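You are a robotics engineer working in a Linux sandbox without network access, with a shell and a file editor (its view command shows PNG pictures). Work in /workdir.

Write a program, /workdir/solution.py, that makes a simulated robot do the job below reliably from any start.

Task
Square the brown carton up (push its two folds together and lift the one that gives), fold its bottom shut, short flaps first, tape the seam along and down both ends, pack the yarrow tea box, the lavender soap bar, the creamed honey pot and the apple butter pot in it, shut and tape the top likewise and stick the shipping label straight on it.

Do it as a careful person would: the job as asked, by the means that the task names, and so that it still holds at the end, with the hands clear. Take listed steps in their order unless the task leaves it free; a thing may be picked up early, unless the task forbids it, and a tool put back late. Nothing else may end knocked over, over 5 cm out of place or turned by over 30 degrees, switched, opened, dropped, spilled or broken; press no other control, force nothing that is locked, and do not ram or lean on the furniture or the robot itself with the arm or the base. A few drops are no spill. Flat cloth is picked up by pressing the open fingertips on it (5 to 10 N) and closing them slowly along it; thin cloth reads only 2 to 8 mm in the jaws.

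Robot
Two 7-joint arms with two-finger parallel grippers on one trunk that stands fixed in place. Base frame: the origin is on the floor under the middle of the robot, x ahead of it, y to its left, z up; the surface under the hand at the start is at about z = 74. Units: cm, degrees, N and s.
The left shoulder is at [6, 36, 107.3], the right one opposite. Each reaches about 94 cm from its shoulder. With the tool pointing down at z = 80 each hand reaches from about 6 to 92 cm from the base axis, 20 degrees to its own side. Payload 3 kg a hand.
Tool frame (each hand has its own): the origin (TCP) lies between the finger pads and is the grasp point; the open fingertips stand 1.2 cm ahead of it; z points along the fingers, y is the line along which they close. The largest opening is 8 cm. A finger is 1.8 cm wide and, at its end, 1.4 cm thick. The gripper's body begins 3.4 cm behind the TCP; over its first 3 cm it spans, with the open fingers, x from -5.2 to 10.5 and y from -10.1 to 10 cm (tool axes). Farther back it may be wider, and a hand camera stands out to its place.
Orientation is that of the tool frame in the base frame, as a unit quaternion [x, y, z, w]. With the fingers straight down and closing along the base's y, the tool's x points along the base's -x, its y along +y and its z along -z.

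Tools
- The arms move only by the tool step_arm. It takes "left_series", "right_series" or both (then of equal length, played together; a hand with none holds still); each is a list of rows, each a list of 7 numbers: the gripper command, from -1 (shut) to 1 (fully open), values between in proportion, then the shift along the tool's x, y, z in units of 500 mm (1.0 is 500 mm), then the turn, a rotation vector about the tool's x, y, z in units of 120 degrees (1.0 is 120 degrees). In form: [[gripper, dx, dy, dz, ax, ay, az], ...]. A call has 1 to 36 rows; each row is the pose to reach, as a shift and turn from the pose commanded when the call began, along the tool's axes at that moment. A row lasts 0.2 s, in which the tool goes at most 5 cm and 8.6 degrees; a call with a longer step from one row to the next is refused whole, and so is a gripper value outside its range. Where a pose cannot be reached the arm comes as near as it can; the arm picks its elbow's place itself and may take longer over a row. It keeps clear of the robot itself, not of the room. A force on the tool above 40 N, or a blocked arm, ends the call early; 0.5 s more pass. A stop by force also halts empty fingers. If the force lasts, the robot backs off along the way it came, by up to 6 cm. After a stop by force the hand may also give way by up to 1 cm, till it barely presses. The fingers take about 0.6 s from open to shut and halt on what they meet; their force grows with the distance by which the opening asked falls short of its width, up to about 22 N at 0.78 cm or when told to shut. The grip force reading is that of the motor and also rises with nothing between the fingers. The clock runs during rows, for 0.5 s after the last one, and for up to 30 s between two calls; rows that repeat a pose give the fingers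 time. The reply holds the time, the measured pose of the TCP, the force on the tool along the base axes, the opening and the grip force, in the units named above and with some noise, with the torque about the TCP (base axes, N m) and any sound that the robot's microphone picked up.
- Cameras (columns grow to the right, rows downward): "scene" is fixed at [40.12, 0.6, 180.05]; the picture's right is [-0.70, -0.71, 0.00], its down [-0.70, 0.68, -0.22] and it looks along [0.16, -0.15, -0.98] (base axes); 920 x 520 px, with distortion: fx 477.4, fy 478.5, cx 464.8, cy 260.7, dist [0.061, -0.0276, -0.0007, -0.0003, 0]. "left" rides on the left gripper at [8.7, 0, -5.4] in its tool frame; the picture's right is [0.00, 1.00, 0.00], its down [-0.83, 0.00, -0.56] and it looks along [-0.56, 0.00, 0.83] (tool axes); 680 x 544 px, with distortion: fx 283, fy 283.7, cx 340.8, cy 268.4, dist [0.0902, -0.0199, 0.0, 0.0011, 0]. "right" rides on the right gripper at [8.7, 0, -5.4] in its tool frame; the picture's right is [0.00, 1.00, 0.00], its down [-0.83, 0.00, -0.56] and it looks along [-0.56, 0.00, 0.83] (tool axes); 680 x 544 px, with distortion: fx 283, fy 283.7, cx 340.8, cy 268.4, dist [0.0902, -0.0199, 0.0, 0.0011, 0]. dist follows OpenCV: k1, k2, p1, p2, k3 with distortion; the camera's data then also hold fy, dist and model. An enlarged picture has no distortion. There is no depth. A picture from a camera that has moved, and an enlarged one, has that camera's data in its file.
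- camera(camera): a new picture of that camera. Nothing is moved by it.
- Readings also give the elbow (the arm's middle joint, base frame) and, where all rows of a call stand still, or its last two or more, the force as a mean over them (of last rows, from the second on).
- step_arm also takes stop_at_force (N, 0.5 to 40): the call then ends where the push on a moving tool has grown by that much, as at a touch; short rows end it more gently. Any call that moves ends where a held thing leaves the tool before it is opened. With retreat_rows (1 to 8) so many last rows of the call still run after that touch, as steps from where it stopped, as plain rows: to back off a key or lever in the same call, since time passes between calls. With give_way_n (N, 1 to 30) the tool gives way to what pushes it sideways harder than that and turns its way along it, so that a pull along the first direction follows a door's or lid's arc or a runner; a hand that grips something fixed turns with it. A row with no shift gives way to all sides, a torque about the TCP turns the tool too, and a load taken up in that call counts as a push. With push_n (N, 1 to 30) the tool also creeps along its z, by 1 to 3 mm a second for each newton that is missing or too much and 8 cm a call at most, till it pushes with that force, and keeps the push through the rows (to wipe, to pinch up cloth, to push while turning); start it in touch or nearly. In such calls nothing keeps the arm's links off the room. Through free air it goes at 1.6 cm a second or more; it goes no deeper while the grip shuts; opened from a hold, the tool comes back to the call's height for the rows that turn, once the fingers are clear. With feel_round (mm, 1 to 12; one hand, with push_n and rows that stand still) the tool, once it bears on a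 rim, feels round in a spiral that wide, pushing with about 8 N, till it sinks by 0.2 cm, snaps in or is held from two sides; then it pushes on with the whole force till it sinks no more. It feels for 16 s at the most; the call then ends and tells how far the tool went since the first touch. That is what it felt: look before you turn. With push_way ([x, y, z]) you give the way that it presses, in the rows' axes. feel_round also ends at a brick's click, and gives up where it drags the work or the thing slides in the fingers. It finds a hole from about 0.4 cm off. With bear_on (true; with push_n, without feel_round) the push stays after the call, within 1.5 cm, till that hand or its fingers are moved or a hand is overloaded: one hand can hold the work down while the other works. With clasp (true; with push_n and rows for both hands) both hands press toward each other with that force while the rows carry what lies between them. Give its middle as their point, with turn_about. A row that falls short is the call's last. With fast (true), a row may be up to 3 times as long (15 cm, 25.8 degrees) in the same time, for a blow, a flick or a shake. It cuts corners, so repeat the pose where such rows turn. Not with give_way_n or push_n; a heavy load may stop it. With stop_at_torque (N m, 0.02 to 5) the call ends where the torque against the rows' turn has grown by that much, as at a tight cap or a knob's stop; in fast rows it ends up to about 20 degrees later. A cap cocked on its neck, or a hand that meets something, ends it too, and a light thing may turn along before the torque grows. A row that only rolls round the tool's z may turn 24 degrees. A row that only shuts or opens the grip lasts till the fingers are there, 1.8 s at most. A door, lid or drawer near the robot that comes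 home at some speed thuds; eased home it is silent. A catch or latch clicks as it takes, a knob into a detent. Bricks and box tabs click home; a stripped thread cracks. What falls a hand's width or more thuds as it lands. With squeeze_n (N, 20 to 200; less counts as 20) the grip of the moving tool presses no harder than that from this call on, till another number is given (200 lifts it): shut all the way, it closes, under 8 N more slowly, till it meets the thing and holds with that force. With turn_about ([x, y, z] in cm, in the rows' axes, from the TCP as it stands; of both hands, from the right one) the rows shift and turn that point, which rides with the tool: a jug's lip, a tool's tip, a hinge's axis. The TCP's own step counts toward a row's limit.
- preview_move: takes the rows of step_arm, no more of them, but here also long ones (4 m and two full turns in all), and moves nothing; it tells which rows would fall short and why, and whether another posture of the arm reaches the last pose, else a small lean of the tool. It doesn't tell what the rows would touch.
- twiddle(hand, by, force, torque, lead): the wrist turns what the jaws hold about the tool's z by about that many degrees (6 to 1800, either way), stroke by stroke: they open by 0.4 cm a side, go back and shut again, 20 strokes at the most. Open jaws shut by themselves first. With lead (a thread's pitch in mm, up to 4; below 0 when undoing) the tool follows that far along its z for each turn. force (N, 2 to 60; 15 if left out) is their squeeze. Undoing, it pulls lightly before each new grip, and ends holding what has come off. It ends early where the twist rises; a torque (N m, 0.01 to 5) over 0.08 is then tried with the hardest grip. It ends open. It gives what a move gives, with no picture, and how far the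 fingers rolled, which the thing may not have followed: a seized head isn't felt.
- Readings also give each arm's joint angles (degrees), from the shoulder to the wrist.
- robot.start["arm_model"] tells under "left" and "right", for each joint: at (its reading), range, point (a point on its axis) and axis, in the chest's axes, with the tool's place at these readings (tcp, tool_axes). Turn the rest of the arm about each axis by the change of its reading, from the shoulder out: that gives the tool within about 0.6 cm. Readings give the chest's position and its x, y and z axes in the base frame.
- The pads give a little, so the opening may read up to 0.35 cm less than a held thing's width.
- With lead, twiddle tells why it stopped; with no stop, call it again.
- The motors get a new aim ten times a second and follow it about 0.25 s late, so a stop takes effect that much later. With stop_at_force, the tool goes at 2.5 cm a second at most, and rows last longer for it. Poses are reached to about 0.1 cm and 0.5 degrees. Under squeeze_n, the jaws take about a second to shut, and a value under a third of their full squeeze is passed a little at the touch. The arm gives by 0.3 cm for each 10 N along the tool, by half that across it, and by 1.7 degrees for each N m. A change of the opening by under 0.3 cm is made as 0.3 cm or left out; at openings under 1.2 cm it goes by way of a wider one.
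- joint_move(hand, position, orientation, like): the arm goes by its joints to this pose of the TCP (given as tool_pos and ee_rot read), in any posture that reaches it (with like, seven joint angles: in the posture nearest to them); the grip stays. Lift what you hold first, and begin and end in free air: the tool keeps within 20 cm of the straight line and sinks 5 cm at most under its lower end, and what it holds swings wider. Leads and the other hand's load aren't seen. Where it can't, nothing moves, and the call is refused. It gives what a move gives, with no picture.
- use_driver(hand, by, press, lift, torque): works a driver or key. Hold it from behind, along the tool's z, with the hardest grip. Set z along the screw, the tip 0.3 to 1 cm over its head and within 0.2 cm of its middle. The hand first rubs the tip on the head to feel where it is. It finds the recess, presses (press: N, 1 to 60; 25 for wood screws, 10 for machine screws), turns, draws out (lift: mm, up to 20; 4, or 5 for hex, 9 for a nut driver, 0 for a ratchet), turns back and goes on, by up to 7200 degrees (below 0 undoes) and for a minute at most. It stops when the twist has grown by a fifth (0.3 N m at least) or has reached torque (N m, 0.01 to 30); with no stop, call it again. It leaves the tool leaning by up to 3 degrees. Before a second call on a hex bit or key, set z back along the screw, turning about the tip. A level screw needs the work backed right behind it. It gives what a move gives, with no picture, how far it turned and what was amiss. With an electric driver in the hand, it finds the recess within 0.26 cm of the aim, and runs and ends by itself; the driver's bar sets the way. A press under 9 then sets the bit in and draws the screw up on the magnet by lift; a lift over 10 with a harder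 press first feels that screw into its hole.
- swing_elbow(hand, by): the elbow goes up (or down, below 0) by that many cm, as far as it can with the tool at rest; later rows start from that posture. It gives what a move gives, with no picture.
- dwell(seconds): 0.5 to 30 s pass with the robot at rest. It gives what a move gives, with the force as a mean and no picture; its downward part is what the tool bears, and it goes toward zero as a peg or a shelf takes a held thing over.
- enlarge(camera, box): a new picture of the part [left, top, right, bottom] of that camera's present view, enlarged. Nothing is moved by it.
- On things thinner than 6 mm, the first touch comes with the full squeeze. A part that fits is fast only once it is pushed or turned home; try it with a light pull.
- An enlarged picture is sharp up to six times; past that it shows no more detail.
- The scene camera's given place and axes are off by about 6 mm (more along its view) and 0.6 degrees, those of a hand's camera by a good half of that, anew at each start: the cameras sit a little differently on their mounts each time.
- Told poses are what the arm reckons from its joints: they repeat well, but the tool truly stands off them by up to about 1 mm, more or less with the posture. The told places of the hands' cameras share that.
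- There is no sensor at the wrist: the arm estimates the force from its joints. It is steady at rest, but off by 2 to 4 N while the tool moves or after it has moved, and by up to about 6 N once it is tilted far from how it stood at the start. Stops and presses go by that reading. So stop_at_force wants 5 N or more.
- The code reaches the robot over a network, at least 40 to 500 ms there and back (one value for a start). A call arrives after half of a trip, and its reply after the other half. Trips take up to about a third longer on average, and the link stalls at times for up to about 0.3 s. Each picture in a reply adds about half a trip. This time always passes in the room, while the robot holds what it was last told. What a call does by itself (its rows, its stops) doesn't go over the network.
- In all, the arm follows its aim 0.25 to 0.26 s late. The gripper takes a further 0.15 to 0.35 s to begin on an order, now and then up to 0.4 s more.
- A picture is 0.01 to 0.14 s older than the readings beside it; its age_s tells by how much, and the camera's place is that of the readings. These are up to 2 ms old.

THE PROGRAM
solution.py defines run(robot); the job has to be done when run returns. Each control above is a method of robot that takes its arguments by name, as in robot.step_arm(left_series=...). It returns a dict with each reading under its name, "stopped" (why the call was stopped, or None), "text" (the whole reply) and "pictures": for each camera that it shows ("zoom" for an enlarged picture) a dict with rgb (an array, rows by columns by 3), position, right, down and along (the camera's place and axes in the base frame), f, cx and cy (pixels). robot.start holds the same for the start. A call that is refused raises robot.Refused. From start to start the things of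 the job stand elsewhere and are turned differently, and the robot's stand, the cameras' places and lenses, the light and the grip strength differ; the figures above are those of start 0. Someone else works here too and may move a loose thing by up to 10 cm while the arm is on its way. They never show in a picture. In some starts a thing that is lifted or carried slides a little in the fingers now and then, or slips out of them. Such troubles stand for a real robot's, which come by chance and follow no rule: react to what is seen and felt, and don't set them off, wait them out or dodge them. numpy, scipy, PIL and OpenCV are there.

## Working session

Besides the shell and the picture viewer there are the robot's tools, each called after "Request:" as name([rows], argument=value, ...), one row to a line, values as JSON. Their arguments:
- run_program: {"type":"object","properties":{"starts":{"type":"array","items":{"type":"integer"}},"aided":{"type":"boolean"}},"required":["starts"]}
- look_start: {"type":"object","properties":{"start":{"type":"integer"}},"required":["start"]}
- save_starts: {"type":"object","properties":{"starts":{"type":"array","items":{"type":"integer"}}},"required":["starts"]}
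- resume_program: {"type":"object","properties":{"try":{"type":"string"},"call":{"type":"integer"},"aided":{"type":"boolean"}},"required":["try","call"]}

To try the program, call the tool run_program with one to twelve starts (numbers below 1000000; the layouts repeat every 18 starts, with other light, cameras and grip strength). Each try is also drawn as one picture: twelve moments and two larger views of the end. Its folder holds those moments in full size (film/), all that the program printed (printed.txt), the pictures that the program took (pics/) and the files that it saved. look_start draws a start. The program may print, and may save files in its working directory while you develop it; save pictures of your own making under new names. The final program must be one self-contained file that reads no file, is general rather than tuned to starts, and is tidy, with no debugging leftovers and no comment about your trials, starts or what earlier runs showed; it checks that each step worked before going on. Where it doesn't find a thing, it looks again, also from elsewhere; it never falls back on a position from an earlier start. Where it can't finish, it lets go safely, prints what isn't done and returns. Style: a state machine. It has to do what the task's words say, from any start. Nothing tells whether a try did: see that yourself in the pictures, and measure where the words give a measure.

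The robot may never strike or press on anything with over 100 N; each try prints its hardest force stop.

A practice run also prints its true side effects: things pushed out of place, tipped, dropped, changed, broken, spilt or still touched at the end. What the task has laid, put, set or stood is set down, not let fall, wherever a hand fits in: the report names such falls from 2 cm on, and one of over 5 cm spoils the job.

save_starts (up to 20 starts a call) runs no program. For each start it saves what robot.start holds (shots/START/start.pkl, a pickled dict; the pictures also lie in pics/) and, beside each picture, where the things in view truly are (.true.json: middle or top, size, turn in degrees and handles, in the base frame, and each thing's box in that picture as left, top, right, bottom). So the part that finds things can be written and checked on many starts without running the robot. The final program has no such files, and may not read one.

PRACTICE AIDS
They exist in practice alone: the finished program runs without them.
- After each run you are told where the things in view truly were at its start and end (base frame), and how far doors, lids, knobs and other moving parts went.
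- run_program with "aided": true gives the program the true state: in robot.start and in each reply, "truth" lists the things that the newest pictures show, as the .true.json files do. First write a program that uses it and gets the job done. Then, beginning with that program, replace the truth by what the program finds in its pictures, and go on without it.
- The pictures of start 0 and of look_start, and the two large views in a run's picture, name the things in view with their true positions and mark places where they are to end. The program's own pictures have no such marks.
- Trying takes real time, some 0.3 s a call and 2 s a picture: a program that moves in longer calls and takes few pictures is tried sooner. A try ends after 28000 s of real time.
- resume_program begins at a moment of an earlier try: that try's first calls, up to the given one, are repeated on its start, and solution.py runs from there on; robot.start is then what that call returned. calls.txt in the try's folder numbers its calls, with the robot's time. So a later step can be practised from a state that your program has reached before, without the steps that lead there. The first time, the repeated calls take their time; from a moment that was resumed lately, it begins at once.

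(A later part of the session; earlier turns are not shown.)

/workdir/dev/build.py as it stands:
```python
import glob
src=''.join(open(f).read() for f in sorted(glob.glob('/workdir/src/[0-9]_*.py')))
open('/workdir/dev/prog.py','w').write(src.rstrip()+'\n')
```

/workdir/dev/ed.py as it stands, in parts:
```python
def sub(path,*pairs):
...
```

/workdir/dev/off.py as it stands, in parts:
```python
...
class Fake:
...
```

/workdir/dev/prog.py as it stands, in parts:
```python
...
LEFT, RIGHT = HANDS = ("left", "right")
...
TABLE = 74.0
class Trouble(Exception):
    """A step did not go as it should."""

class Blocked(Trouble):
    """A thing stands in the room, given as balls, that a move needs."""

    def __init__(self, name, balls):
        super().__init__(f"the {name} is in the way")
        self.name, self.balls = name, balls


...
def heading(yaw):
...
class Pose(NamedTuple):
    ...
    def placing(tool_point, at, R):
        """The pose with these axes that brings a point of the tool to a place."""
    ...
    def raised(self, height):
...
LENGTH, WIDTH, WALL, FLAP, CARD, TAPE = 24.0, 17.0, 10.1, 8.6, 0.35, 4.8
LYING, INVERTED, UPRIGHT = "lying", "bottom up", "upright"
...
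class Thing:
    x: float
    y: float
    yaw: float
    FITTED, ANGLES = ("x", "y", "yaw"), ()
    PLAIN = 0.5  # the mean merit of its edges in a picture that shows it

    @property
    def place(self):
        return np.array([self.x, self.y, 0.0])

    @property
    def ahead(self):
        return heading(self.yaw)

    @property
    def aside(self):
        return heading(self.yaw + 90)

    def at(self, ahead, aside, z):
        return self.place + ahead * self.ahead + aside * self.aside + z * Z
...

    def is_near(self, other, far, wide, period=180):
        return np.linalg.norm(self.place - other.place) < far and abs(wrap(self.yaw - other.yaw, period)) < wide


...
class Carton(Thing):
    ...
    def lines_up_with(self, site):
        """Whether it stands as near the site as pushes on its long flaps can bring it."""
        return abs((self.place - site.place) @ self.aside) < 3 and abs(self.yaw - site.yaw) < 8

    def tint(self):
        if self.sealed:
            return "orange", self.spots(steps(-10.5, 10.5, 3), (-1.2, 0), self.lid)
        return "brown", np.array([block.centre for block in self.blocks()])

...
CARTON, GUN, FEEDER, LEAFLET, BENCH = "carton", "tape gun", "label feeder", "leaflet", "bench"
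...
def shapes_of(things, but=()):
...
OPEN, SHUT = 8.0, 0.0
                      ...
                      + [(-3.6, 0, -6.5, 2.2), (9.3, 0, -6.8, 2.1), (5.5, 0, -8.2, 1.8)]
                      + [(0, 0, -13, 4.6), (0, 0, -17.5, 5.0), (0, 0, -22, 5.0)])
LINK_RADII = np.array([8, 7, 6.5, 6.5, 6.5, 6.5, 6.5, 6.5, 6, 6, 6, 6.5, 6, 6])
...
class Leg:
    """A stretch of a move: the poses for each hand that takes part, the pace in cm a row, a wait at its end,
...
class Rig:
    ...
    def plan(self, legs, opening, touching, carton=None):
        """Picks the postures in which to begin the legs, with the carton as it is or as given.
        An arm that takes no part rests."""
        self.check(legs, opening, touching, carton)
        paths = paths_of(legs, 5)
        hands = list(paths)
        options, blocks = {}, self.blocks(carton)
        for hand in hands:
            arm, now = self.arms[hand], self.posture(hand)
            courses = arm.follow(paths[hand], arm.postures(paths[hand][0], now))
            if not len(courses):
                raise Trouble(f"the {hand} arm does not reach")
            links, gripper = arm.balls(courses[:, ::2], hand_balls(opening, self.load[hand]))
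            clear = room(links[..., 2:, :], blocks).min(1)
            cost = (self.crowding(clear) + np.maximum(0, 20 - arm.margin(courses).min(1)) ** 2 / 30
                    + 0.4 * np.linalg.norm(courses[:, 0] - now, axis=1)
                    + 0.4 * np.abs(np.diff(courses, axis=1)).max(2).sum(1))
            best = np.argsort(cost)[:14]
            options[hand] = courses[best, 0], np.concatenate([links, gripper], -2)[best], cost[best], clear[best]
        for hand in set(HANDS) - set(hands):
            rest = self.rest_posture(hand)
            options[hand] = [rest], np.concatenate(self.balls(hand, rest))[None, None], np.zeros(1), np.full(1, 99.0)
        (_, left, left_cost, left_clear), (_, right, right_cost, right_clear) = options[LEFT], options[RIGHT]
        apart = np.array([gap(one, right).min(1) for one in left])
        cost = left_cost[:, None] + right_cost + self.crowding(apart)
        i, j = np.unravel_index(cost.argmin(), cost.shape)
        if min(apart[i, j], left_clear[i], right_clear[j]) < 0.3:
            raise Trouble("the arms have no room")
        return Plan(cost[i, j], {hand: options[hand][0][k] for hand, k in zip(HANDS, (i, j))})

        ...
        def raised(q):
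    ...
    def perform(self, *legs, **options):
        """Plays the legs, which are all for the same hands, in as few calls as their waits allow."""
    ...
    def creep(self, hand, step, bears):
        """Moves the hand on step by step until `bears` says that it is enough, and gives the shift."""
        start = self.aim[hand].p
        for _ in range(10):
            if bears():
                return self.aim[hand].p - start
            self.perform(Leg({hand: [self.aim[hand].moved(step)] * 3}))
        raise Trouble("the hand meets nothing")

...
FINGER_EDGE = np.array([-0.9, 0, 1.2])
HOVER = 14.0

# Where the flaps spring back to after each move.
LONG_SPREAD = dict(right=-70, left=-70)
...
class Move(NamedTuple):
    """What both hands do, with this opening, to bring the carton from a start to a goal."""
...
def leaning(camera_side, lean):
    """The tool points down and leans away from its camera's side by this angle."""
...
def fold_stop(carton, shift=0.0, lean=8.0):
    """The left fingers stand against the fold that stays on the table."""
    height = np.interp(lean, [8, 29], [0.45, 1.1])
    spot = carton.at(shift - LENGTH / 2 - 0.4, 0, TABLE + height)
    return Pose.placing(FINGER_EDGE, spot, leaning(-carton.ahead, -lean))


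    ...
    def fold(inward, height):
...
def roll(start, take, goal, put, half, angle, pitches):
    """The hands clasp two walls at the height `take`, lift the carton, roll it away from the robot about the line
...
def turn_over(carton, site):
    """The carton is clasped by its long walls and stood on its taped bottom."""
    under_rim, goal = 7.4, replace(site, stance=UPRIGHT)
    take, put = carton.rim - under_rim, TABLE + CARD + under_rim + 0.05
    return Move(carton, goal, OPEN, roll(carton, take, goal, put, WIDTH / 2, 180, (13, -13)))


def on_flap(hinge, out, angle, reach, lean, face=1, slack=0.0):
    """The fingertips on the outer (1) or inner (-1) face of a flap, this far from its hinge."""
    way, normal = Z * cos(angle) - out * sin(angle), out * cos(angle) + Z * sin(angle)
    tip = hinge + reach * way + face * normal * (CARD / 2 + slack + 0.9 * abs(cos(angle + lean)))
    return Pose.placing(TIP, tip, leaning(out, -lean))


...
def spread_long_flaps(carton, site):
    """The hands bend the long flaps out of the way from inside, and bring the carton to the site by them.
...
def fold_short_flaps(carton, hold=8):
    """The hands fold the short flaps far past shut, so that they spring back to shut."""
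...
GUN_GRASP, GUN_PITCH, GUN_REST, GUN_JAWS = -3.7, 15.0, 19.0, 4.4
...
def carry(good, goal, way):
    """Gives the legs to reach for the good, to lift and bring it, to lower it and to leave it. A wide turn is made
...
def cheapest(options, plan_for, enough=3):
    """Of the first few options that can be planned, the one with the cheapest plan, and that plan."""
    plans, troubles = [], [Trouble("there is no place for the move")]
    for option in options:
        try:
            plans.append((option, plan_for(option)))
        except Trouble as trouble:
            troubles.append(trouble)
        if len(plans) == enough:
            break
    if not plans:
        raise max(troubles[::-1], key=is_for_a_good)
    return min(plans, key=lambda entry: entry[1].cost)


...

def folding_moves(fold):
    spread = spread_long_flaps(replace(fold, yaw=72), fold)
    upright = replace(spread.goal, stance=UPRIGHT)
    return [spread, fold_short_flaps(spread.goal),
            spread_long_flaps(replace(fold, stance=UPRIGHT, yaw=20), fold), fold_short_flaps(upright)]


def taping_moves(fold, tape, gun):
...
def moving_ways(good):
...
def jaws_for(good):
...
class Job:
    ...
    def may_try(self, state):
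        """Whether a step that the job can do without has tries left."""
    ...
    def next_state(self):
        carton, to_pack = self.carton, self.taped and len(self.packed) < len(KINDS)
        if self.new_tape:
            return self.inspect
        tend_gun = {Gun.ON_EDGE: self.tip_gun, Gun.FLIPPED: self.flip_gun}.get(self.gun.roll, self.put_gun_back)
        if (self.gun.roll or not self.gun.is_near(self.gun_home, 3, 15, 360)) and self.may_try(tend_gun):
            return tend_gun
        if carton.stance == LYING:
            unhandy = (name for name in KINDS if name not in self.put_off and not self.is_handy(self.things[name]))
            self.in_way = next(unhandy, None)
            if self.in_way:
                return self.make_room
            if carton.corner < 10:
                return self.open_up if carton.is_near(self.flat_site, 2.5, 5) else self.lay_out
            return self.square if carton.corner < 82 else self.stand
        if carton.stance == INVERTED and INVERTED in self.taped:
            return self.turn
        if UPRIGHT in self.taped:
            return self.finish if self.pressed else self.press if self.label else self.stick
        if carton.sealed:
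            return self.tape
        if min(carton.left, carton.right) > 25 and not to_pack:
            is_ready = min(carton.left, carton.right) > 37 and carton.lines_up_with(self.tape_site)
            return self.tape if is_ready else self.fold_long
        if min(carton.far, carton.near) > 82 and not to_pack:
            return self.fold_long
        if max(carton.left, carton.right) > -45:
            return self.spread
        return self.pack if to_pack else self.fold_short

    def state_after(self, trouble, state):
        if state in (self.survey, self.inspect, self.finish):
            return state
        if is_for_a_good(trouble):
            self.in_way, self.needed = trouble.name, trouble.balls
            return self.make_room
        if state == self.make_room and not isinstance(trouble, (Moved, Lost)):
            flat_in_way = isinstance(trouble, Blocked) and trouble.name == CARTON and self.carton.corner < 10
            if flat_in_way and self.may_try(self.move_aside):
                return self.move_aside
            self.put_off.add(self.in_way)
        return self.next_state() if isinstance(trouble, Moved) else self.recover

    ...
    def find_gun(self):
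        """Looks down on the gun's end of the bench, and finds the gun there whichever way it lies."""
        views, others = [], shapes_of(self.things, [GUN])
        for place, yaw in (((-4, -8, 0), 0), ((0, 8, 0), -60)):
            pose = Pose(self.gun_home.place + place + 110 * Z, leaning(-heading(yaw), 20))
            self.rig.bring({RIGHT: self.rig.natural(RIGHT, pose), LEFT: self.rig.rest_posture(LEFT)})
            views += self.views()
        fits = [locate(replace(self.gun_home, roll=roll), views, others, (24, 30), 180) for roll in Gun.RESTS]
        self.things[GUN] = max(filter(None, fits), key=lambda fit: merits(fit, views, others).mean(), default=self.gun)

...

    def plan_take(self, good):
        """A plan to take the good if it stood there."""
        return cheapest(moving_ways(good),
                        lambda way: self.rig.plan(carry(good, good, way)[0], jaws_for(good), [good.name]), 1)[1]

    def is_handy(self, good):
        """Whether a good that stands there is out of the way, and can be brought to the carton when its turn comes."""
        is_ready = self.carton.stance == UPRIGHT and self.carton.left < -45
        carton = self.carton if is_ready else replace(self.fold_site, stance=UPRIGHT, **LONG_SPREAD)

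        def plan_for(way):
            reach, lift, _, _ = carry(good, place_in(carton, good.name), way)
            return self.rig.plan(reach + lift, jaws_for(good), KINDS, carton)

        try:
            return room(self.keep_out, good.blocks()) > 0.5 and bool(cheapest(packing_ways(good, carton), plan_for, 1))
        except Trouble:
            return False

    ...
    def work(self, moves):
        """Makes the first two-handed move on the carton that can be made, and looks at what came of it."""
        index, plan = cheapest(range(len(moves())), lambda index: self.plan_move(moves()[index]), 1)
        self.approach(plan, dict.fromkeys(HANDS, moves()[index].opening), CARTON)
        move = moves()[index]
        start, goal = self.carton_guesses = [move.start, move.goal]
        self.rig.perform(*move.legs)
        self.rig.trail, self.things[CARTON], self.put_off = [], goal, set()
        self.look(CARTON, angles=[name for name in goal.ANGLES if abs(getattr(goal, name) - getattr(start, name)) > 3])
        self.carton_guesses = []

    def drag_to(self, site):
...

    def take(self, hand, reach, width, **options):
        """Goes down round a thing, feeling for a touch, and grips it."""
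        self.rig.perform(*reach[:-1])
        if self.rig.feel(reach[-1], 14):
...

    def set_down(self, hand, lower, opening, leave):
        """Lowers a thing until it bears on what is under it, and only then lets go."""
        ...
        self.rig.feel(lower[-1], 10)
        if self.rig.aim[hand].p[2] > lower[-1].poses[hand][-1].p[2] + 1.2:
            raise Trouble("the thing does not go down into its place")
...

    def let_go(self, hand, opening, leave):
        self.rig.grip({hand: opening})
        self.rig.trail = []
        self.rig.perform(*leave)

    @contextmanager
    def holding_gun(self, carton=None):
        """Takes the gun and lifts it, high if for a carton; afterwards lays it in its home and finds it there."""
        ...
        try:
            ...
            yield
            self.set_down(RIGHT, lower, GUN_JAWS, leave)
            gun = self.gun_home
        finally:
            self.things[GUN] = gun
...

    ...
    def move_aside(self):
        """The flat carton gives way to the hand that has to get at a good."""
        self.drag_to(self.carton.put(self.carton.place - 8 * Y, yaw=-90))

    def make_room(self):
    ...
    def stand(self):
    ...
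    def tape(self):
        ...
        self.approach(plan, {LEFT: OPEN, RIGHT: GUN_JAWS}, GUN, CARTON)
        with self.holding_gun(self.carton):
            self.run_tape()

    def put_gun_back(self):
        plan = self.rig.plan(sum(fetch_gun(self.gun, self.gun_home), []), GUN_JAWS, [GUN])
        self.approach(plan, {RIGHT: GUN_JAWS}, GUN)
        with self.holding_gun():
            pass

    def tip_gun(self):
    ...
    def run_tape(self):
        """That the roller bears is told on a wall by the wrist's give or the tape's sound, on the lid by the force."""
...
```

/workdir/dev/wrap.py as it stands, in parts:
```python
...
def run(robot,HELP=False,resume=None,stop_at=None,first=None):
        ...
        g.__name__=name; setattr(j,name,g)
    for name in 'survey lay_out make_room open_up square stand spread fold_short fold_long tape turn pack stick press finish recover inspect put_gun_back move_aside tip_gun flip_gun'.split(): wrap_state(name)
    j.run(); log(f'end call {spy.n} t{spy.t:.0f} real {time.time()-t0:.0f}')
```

```bash
cd /workdir/dev; cat ed.py; python3 - <<'EOF'
from ed import *
sub('src/1_base.py',('''class Blocked(Trouble):
''','''class Cramped(Trouble):
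    """The arms cannot make a move where the things stand."""


class Blocked(Cramped):
'''))
sub('src/4_arms.py',
 ("+ [(0, 0, -13, 4.6), (0, 0, -17.5, 5.0), (0, 0, -22, 5.0)])","+ [(0, 0, -13, 4.6), (-4.5, 4.5, -14.2, 3.4), (0, 0, -17.5, 5.0), (0, 0, -22, 5.0)])"),
 ('raise Trouble(f"the {hand} arm does not reach")','raise Cramped(f"the {hand} arm does not reach")'),
 ('raise Trouble("the arms have no room")','raise Cramped("the arms have no room")'),
 ("        for _ in range(10):\n            if bears():","        for _ in range(18):\n            if bears():"))
sub('src/5_moves.py',
 ("height = np.interp(lean, [8, 29], [0.45, 1.1])","height = np.interp(lean, [8, 29], [0.28, 1.1])"),
 ('''def on_flap(hinge,''','''def shift_inverted(carton, site):
    """The carton is clasped by its long walls and set on the site, still bottom up."""
    goal, height = carton.put(site.place, yaw=site.yaw), carton.rim - CLASP_DEPTH
    return Move(carton, goal, OPEN, roll(carton, height, goal, height + 0.05, WIDTH / 2, 0, (13, 13)))


def shove(carton, aside, hand):
    """One hand slides the open carton sideways, with its fingers against the inside of a long wall."""
    out, goal = np.sign(aside) * carton.aside, carton.put(carton.at(0, aside, 0))

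    def fingers(where, slack):
        spot = where.at(0, 0, carton.rim - 2.2) + (WIDTH / 2 - slack) * out
        return Pose.placing(FINGER_EDGE, spot, leaning(-out, -10))

    legs = [Leg({hand: [fingers(carton, 1.5).raised(HOVER + 4), fingers(carton, 1.5).raised(4)]}),
            Leg({hand: [fingers(carton, 1.5), fingers(goal, -0.1), fingers(goal, 1.5)]}, 0.8),
            Leg({hand: [fingers(goal, 1.5).raised(HOVER + 4)]})]
    return Move(carton, goal, OPEN, legs)


def on_flap(hinge,'''),
 ('''    under_rim, goal = 7.4, replace(site, stance=UPRIGHT)
    take, put = carton.rim - under_rim, TABLE + CARD + under_rim + 0.05
''','''    goal, take, put = replace(site, stance=UPRIGHT), carton.rim - CLASP_DEPTH, TABLE + CARD + CLASP_DEPTH + 0.05
'''),
 ("HOVER = 14.0\n","HOVER = 14.0\nCLASP_DEPTH = 7.4  # under the rim of the carton, when it stands bottom up\n"))
sub('src/6_job.py',
 ('[Trouble("there is no place for the move")]','[Cramped("there is no place for the move")]'),
 ('''def folding_moves(fold):
    spread = spread_long_flaps(replace(fold, yaw=72), fold)
    upright = replace(spread.goal, stance=UPRIGHT)
    return [spread, fold_short_flaps(spread.goal),
            spread_long_flaps(replace(fold, stance=UPRIGHT, yaw=20), fold), fold_short_flaps(upright)]
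''','''def folding_moves(fold):
    """The short flaps have to be within reach even if the carton lags behind the hands that bring it."""
    lagging = fold.put(fold.at(0.5, -1.5, 0), **LONG_SPREAD)
    return [spread_long_flaps(replace(fold, yaw=72), fold), fold_short_flaps(lagging),
            spread_long_flaps(replace(fold, stance=UPRIGHT, yaw=20), fold),
            fold_short_flaps(replace(lagging, stance=UPRIGHT, yaw=fold.yaw - 8))]
'''),
 ('''        if max(carton.left, carton.right) > -45:
            return self.spread
''','''        if not carton.is_spread:
            return self.spread
        if abs(carton.aside_to(self.fold_site)) > 2.5 and self.may_try(self.move_back):
            return self.move_back
'''),
 ('''            if flat_in_way and self.may_try(self.move_aside):
                return self.move_aside
            self.put_off.add(self.in_way)
''','''            open_in_way = isinstance(trouble, Cramped) and self.carton.is_spread
            if (flat_in_way or open_in_way) and self.may_try(self.move_aside):
                return self.move_aside
            self.put_off.add(self.in_way)
        if isinstance(trouble, Cramped) and self.may_try(self.move_back):
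            adrift = self.carton.stance == INVERTED and not self.carton.is_near(self.tape_site, 1.5, 4)
            if state == self.fold_short or (state == self.tape and adrift):
                return self.move_back
'''),
 ('''        views, others = [], shapes_of(self.things, [GUN])
        for place, yaw in (((-4, -8, 0), 0), ((0, 8, 0), -60)):
            pose = Pose(self.gun_home.place + place + 110 * Z, leaning(-heading(yaw), 20))
''','''        views, others, beyond_reach = [], shapes_of(self.things, [GUN]), max(self.gun_home.x - 60, 0)
        for place, yaw in (((-4, -8, 110), 0), ((0, 8, 110), -60)):
            pose = Pose(self.gun_home.place + place - beyond_reach * X, leaning(-heading(yaw), 20 - beyond_reach))
'''),
 ('''    def plan_take(self, good):
        """A plan to take the good if it stood there."""
        return cheapest(moving_ways(good),
                        lambda way: self.rig.plan(carry(good, good, way)[0], jaws_for(good), [good.name]), 1)[1]
''','''    def plan_take(self, good, carton=None):
        """A plan to take the good if it stood there, with the carton as it is or as given."""
        return cheapest(moving_ways(good),
                        lambda way: self.rig.plan(carry(good, good, way)[0], jaws_for(good), [good.name], carton), 1)[1]
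'''),
 ('''        is_ready = self.carton.stance == UPRIGHT and self.carton.left < -45
        carton = self.carton if is_ready else replace(self.fold_site, stance=UPRIGHT, **LONG_SPREAD)
''','''        carton = self.carton
        if not (carton.stance == UPRIGHT and carton.is_spread and abs(carton.aside_to(self.fold_site)) <= 2.5):
            carton = replace(self.fold_site, stance=UPRIGHT, **LONG_SPREAD)
'''),
 ('''    def take(self, hand, reach,''','''    def shove_by(self, aside):
        hands = HANDS if aside > 0 else HANDS[::-1]
        self.work(lambda: [shove(self.carton, aside, hand) for hand in hands])

    def take(self, hand, reach,'''),
 ('''        """Makes the first two-handed move on the carton''','''        """Makes the first move on the carton'''),
 ('''    def set_down(self, hand, lower, opening, leave):''','''    def set_down(self, hand, lower, opening, leave, leeway=1.2):'''),
 ('''poses[hand][-1].p[2] + 1.2:''','''poses[hand][-1].p[2] + leeway:'''),
 ('''            yield
            self.set_down(RIGHT, lower, GUN_JAWS, leave)
''','''            yield
            self.rig.trail = []
            self.set_down(RIGHT, lower, GUN_JAWS, leave, 4)
'''),
 ('''        """The flat carton gives way to the hand that has to get at a good."""
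        self.drag_to(self.carton.put(self.carton.place - 8 * Y, yaw=-90))
''','''        """The carton gives way to the hand that has to get at a good."""
        carton, good = self.carton, self.things[self.in_way]
        if carton.stance == LYING:
            return self.drag_to(carton.put(carton.place - 8 * Y, yaw=-90))
        away = -np.sign(carton.aside_to(good))
        far, _ = cheapest(range(1, 13), lambda far: self.plan_take(good, carton.put(carton.at(0, away * far, 0))), 1)
        self.shove_by(away * (far + 1))
        return self.make_room

    def move_back(self):
        """Brings the carton to the site that it has missed or has left for a good's sake."""
        if self.carton.is_spread:
            self.shove_by(max(self.carton.aside_to(self.fold_site), 1, key=abs))
        else:
            self.work(lambda: [shift_inverted(self.carton, self.tape_site)])
'''),
 ('''        with self.holding_gun(self.carton):
            self.run_tape()
''','''        with self.holding_gun(self.carton):
            try:
                self.run_tape()
            except Trouble as trouble:
                if RIGHT not in self.rig.held:
                    raise
                print(f"tape: {trouble}")
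                self.rig.perform(Leg({hand: [self.rig.aim[hand].raised(12)] for hand in HANDS}, 1.5))
'''))
sub('src/2_things.py',
 ('''    def is_near(self, other,''','''    def aside_to(self, other):
        return (other.place - self.place) @ self.aside

    def is_near(self, other,'''),
 ("return abs((self.place - site.place) @ self.aside) < 3 and","return abs(self.aside_to(site)) < 3 and"),
 ('''    def tint(self):
        if self.sealed:''','''    @property
    def is_spread(self):
        return max(self.left, self.right) < -45

    def tint(self):
        if self.sealed:'''))
EOF
cd ..; sed -i 's/put_gun_back move_aside/put_gun_back move_aside move_back/' dev/wrap.py; python3 dev/build.py; awk 'length>120' dev/prog.py
```

```text
def sub(path,*pairs):
    path='/workdir/'+path; s=open(path).read()
    for a,b in pairs:
        assert s.count(a)==1,(path,a,s.count(a)); s=s.replace(a,b)
    open(path,'w').write(s)
def between(path,a,b,new):
    path='/workdir/'+path; s=open(path).read(); assert s.count(a)==1,(a,s.count(a))
    i=s.index(a); j=s.index(b,i+len(a)) if b else len(s); open(path,'w').write(s[:i]+new+s[j:])
```

```bash
cd /workdir; wc -l src/*; ls dev versions; cat dev/par.sh; cat dev/dry.py | head -150
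```

```text
   163 src/1_base.py
   269 src/2_things.py
   287 src/3_vision.py
   416 src/4_arms.py
   452 src/5_moves.py
   683 src/6_job.py
  2270 total
dev:
__pycache__
bik.py
build.py
data.py
dry.py
ed.py
ends.py
exp.py
fastik.py
gp.py
gq.py
gt.py
gv.py
hon.py
kin.py
layouts.py
lib0.py
looks.py
m0.jpg
m1.jpg
m2.jpg
mont.py
off.py
par.sh
pics.py
plot.py
prog.py
rect.py
relook.py
rs.py
slips.py
slips2.py
stub.py
t.jpg
t.png
t1.py
t2.jpg
t2.py
t3.py
t4.py
t5.py
tsurvey.py
vis.py
worlds
wrap.py

versions:
v1.py
#!/bin/bash
# usage: par.sh script "args1" "args2"
export OMP_NUM_THREADS=1 OPENBLAS_NUM_THREADS=1; cd /workdir; python3 dev/build.py
python3 $1 $2 > /tmp/a.txt 2>&1 & sleep 2; python3 $1 $3 > /tmp/b.txt 2>&1; wait; cat /tmp/a.txt /tmp/b.txt
# kinematic dry run of the whole job on the fitted worlds
import sys,time,pickle; sys.path.insert(0,'/workdir/dev')
from off import *
import prog
class Sim:
    Refused=RuntimeError
    def __init__(s,start):
        s.start=start; s.r=dict(start); s.n=0; s.t=0; s.notes=[]
        rig=Rig(s,{}); s.arms=rig.arms; s.q={h:rig.posture(h) for h in HANDS}; s.aim={h:rig.pose(h) for h in HANDS}; s.w={h:8. for h in HANDS}
    def reply(s,stopped=None):
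        r={'stopped':stopped,'text':''}; s.n+=1; s.t+=.7
        for h in HANDS:
            r[h+'_tool_pos']=s.aim[h].p; r[h+'_ee_rot']=Rotation.from_matrix(s.aim[h].R).as_quat(); r[h+'_joint angles']=np.degrees(s.q[h]); r[h+'_width']=s.w[h]; r[h+'_ft_force']=[0,0,0]
        return r
    def step_arm(s,**k):
        for h in HANDS:
            a=s.aim[h]; rows=k.get(h+'_series',[]); assert len(rows)<=36; last=a
            for r in rows:
                p=Pose(a.p+a.R@np.array(r[1:4])*50,a.R@Rotation.from_rotvec(np.array(r[4:])*120,degrees=True).as_matrix())
                assert np.linalg.norm(p.p-last.p)<5 and np.linalg.norm(last.turn_to(p))<8.6; last=p
                s.arms[h].low[3]=.5; q,ok=s.arms[h].solve(p,s.q[h][None],8)
                if not ok[0]: return s.reply('out of reach '+h)
                s.q[h]=q[0]; s.aim[h]=p; w=(r[0]+1)*4; s.w[h]=w if w>0 else s.held
        s.t+=.2*max(len(k.get(h+'_series',[])) for h in HANDS)
        return s.reply()
    def dwell(s,seconds): s.t+=seconds; return s.reply()
    def joint_move(s,hand,position,orientation,like):
        s.q[hand]=np.radians(like); s.aim[hand]=s.arms[hand].pose(s.q[hand]); s.t+=2; return s.reply()
class Dry(Job):
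    def views(s): return []
    def find_gun(s): pass
    def find_carton(s,v): s.things[CARTON]=(s.carton_guesses or [s.carton])[-1]; s.carton_guesses=[]
    def look(s,*n,**k): s.looks+=1; return []
    def take(s,hand,reach,width,**o): s.robot.held=width; return Job.take(s,hand,reach,width,**o)
    def approach(s,plan,*a): s.log[-1]+=f' c{plan.cost:.0f}'; return Job.approach(s,plan,*a)
    def slide_free(s,n): s.log[-1]+=' SLIDE '+n[:4]; return Job.slide_free(s,n)
    def carry_good(s,n,*a): s.log[-1]+=' '+n[:4]; return Job.carry_good(s,n,*a)
    def state_after(s,t,st):
        s.log[-1]+=f' !{t}'.replace('the ',''); n=Job.state_after(s,t,st); s.log.append(n.__name__); return n
    def next_state(s):
        st=Job.next_state(s); s.log.append(st.__name__[:9].replace('fold_','')); return st
Rig.creep=lambda s,h,step,b:2*step
prog.print=lambda *a:None
prog.locate=lambda g,*a,**k:g; prog.tape_shows=lambda *a:True; prog.is_there=lambda *a:False
import re
def brief(L):
    L=[l for l in L if not re.fullmatch(r'(lay_out|open_up|square|stand|spread|shor|long|tape|turn|stick|pack)? ?(c1?.)?( ....)?|press|finish|inspect',l)]
    return ','.join(L)[:400]
for k in map(int,sys.argv[1:]):
    rig,th=world(k); sim=Sim(rig.robot.start); sim.held=0; prog.survey=lambda v,m:dict(th); j=Dry(sim); j.log=['']; j.looks=0; t0=time.time()
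    j.run(); print(k,f'{time.time()-t0:.0f}s calls {sim.n} looks {j.looks} T{sim.t:.0f}',[(round(c.x),round(c.y),c.yaw) for c in (j.flat_site,j.fold_site,j.tape_site) if c],'OK' if not j.not_done() else 'FAIL',brief(j.log),flush=True)
```

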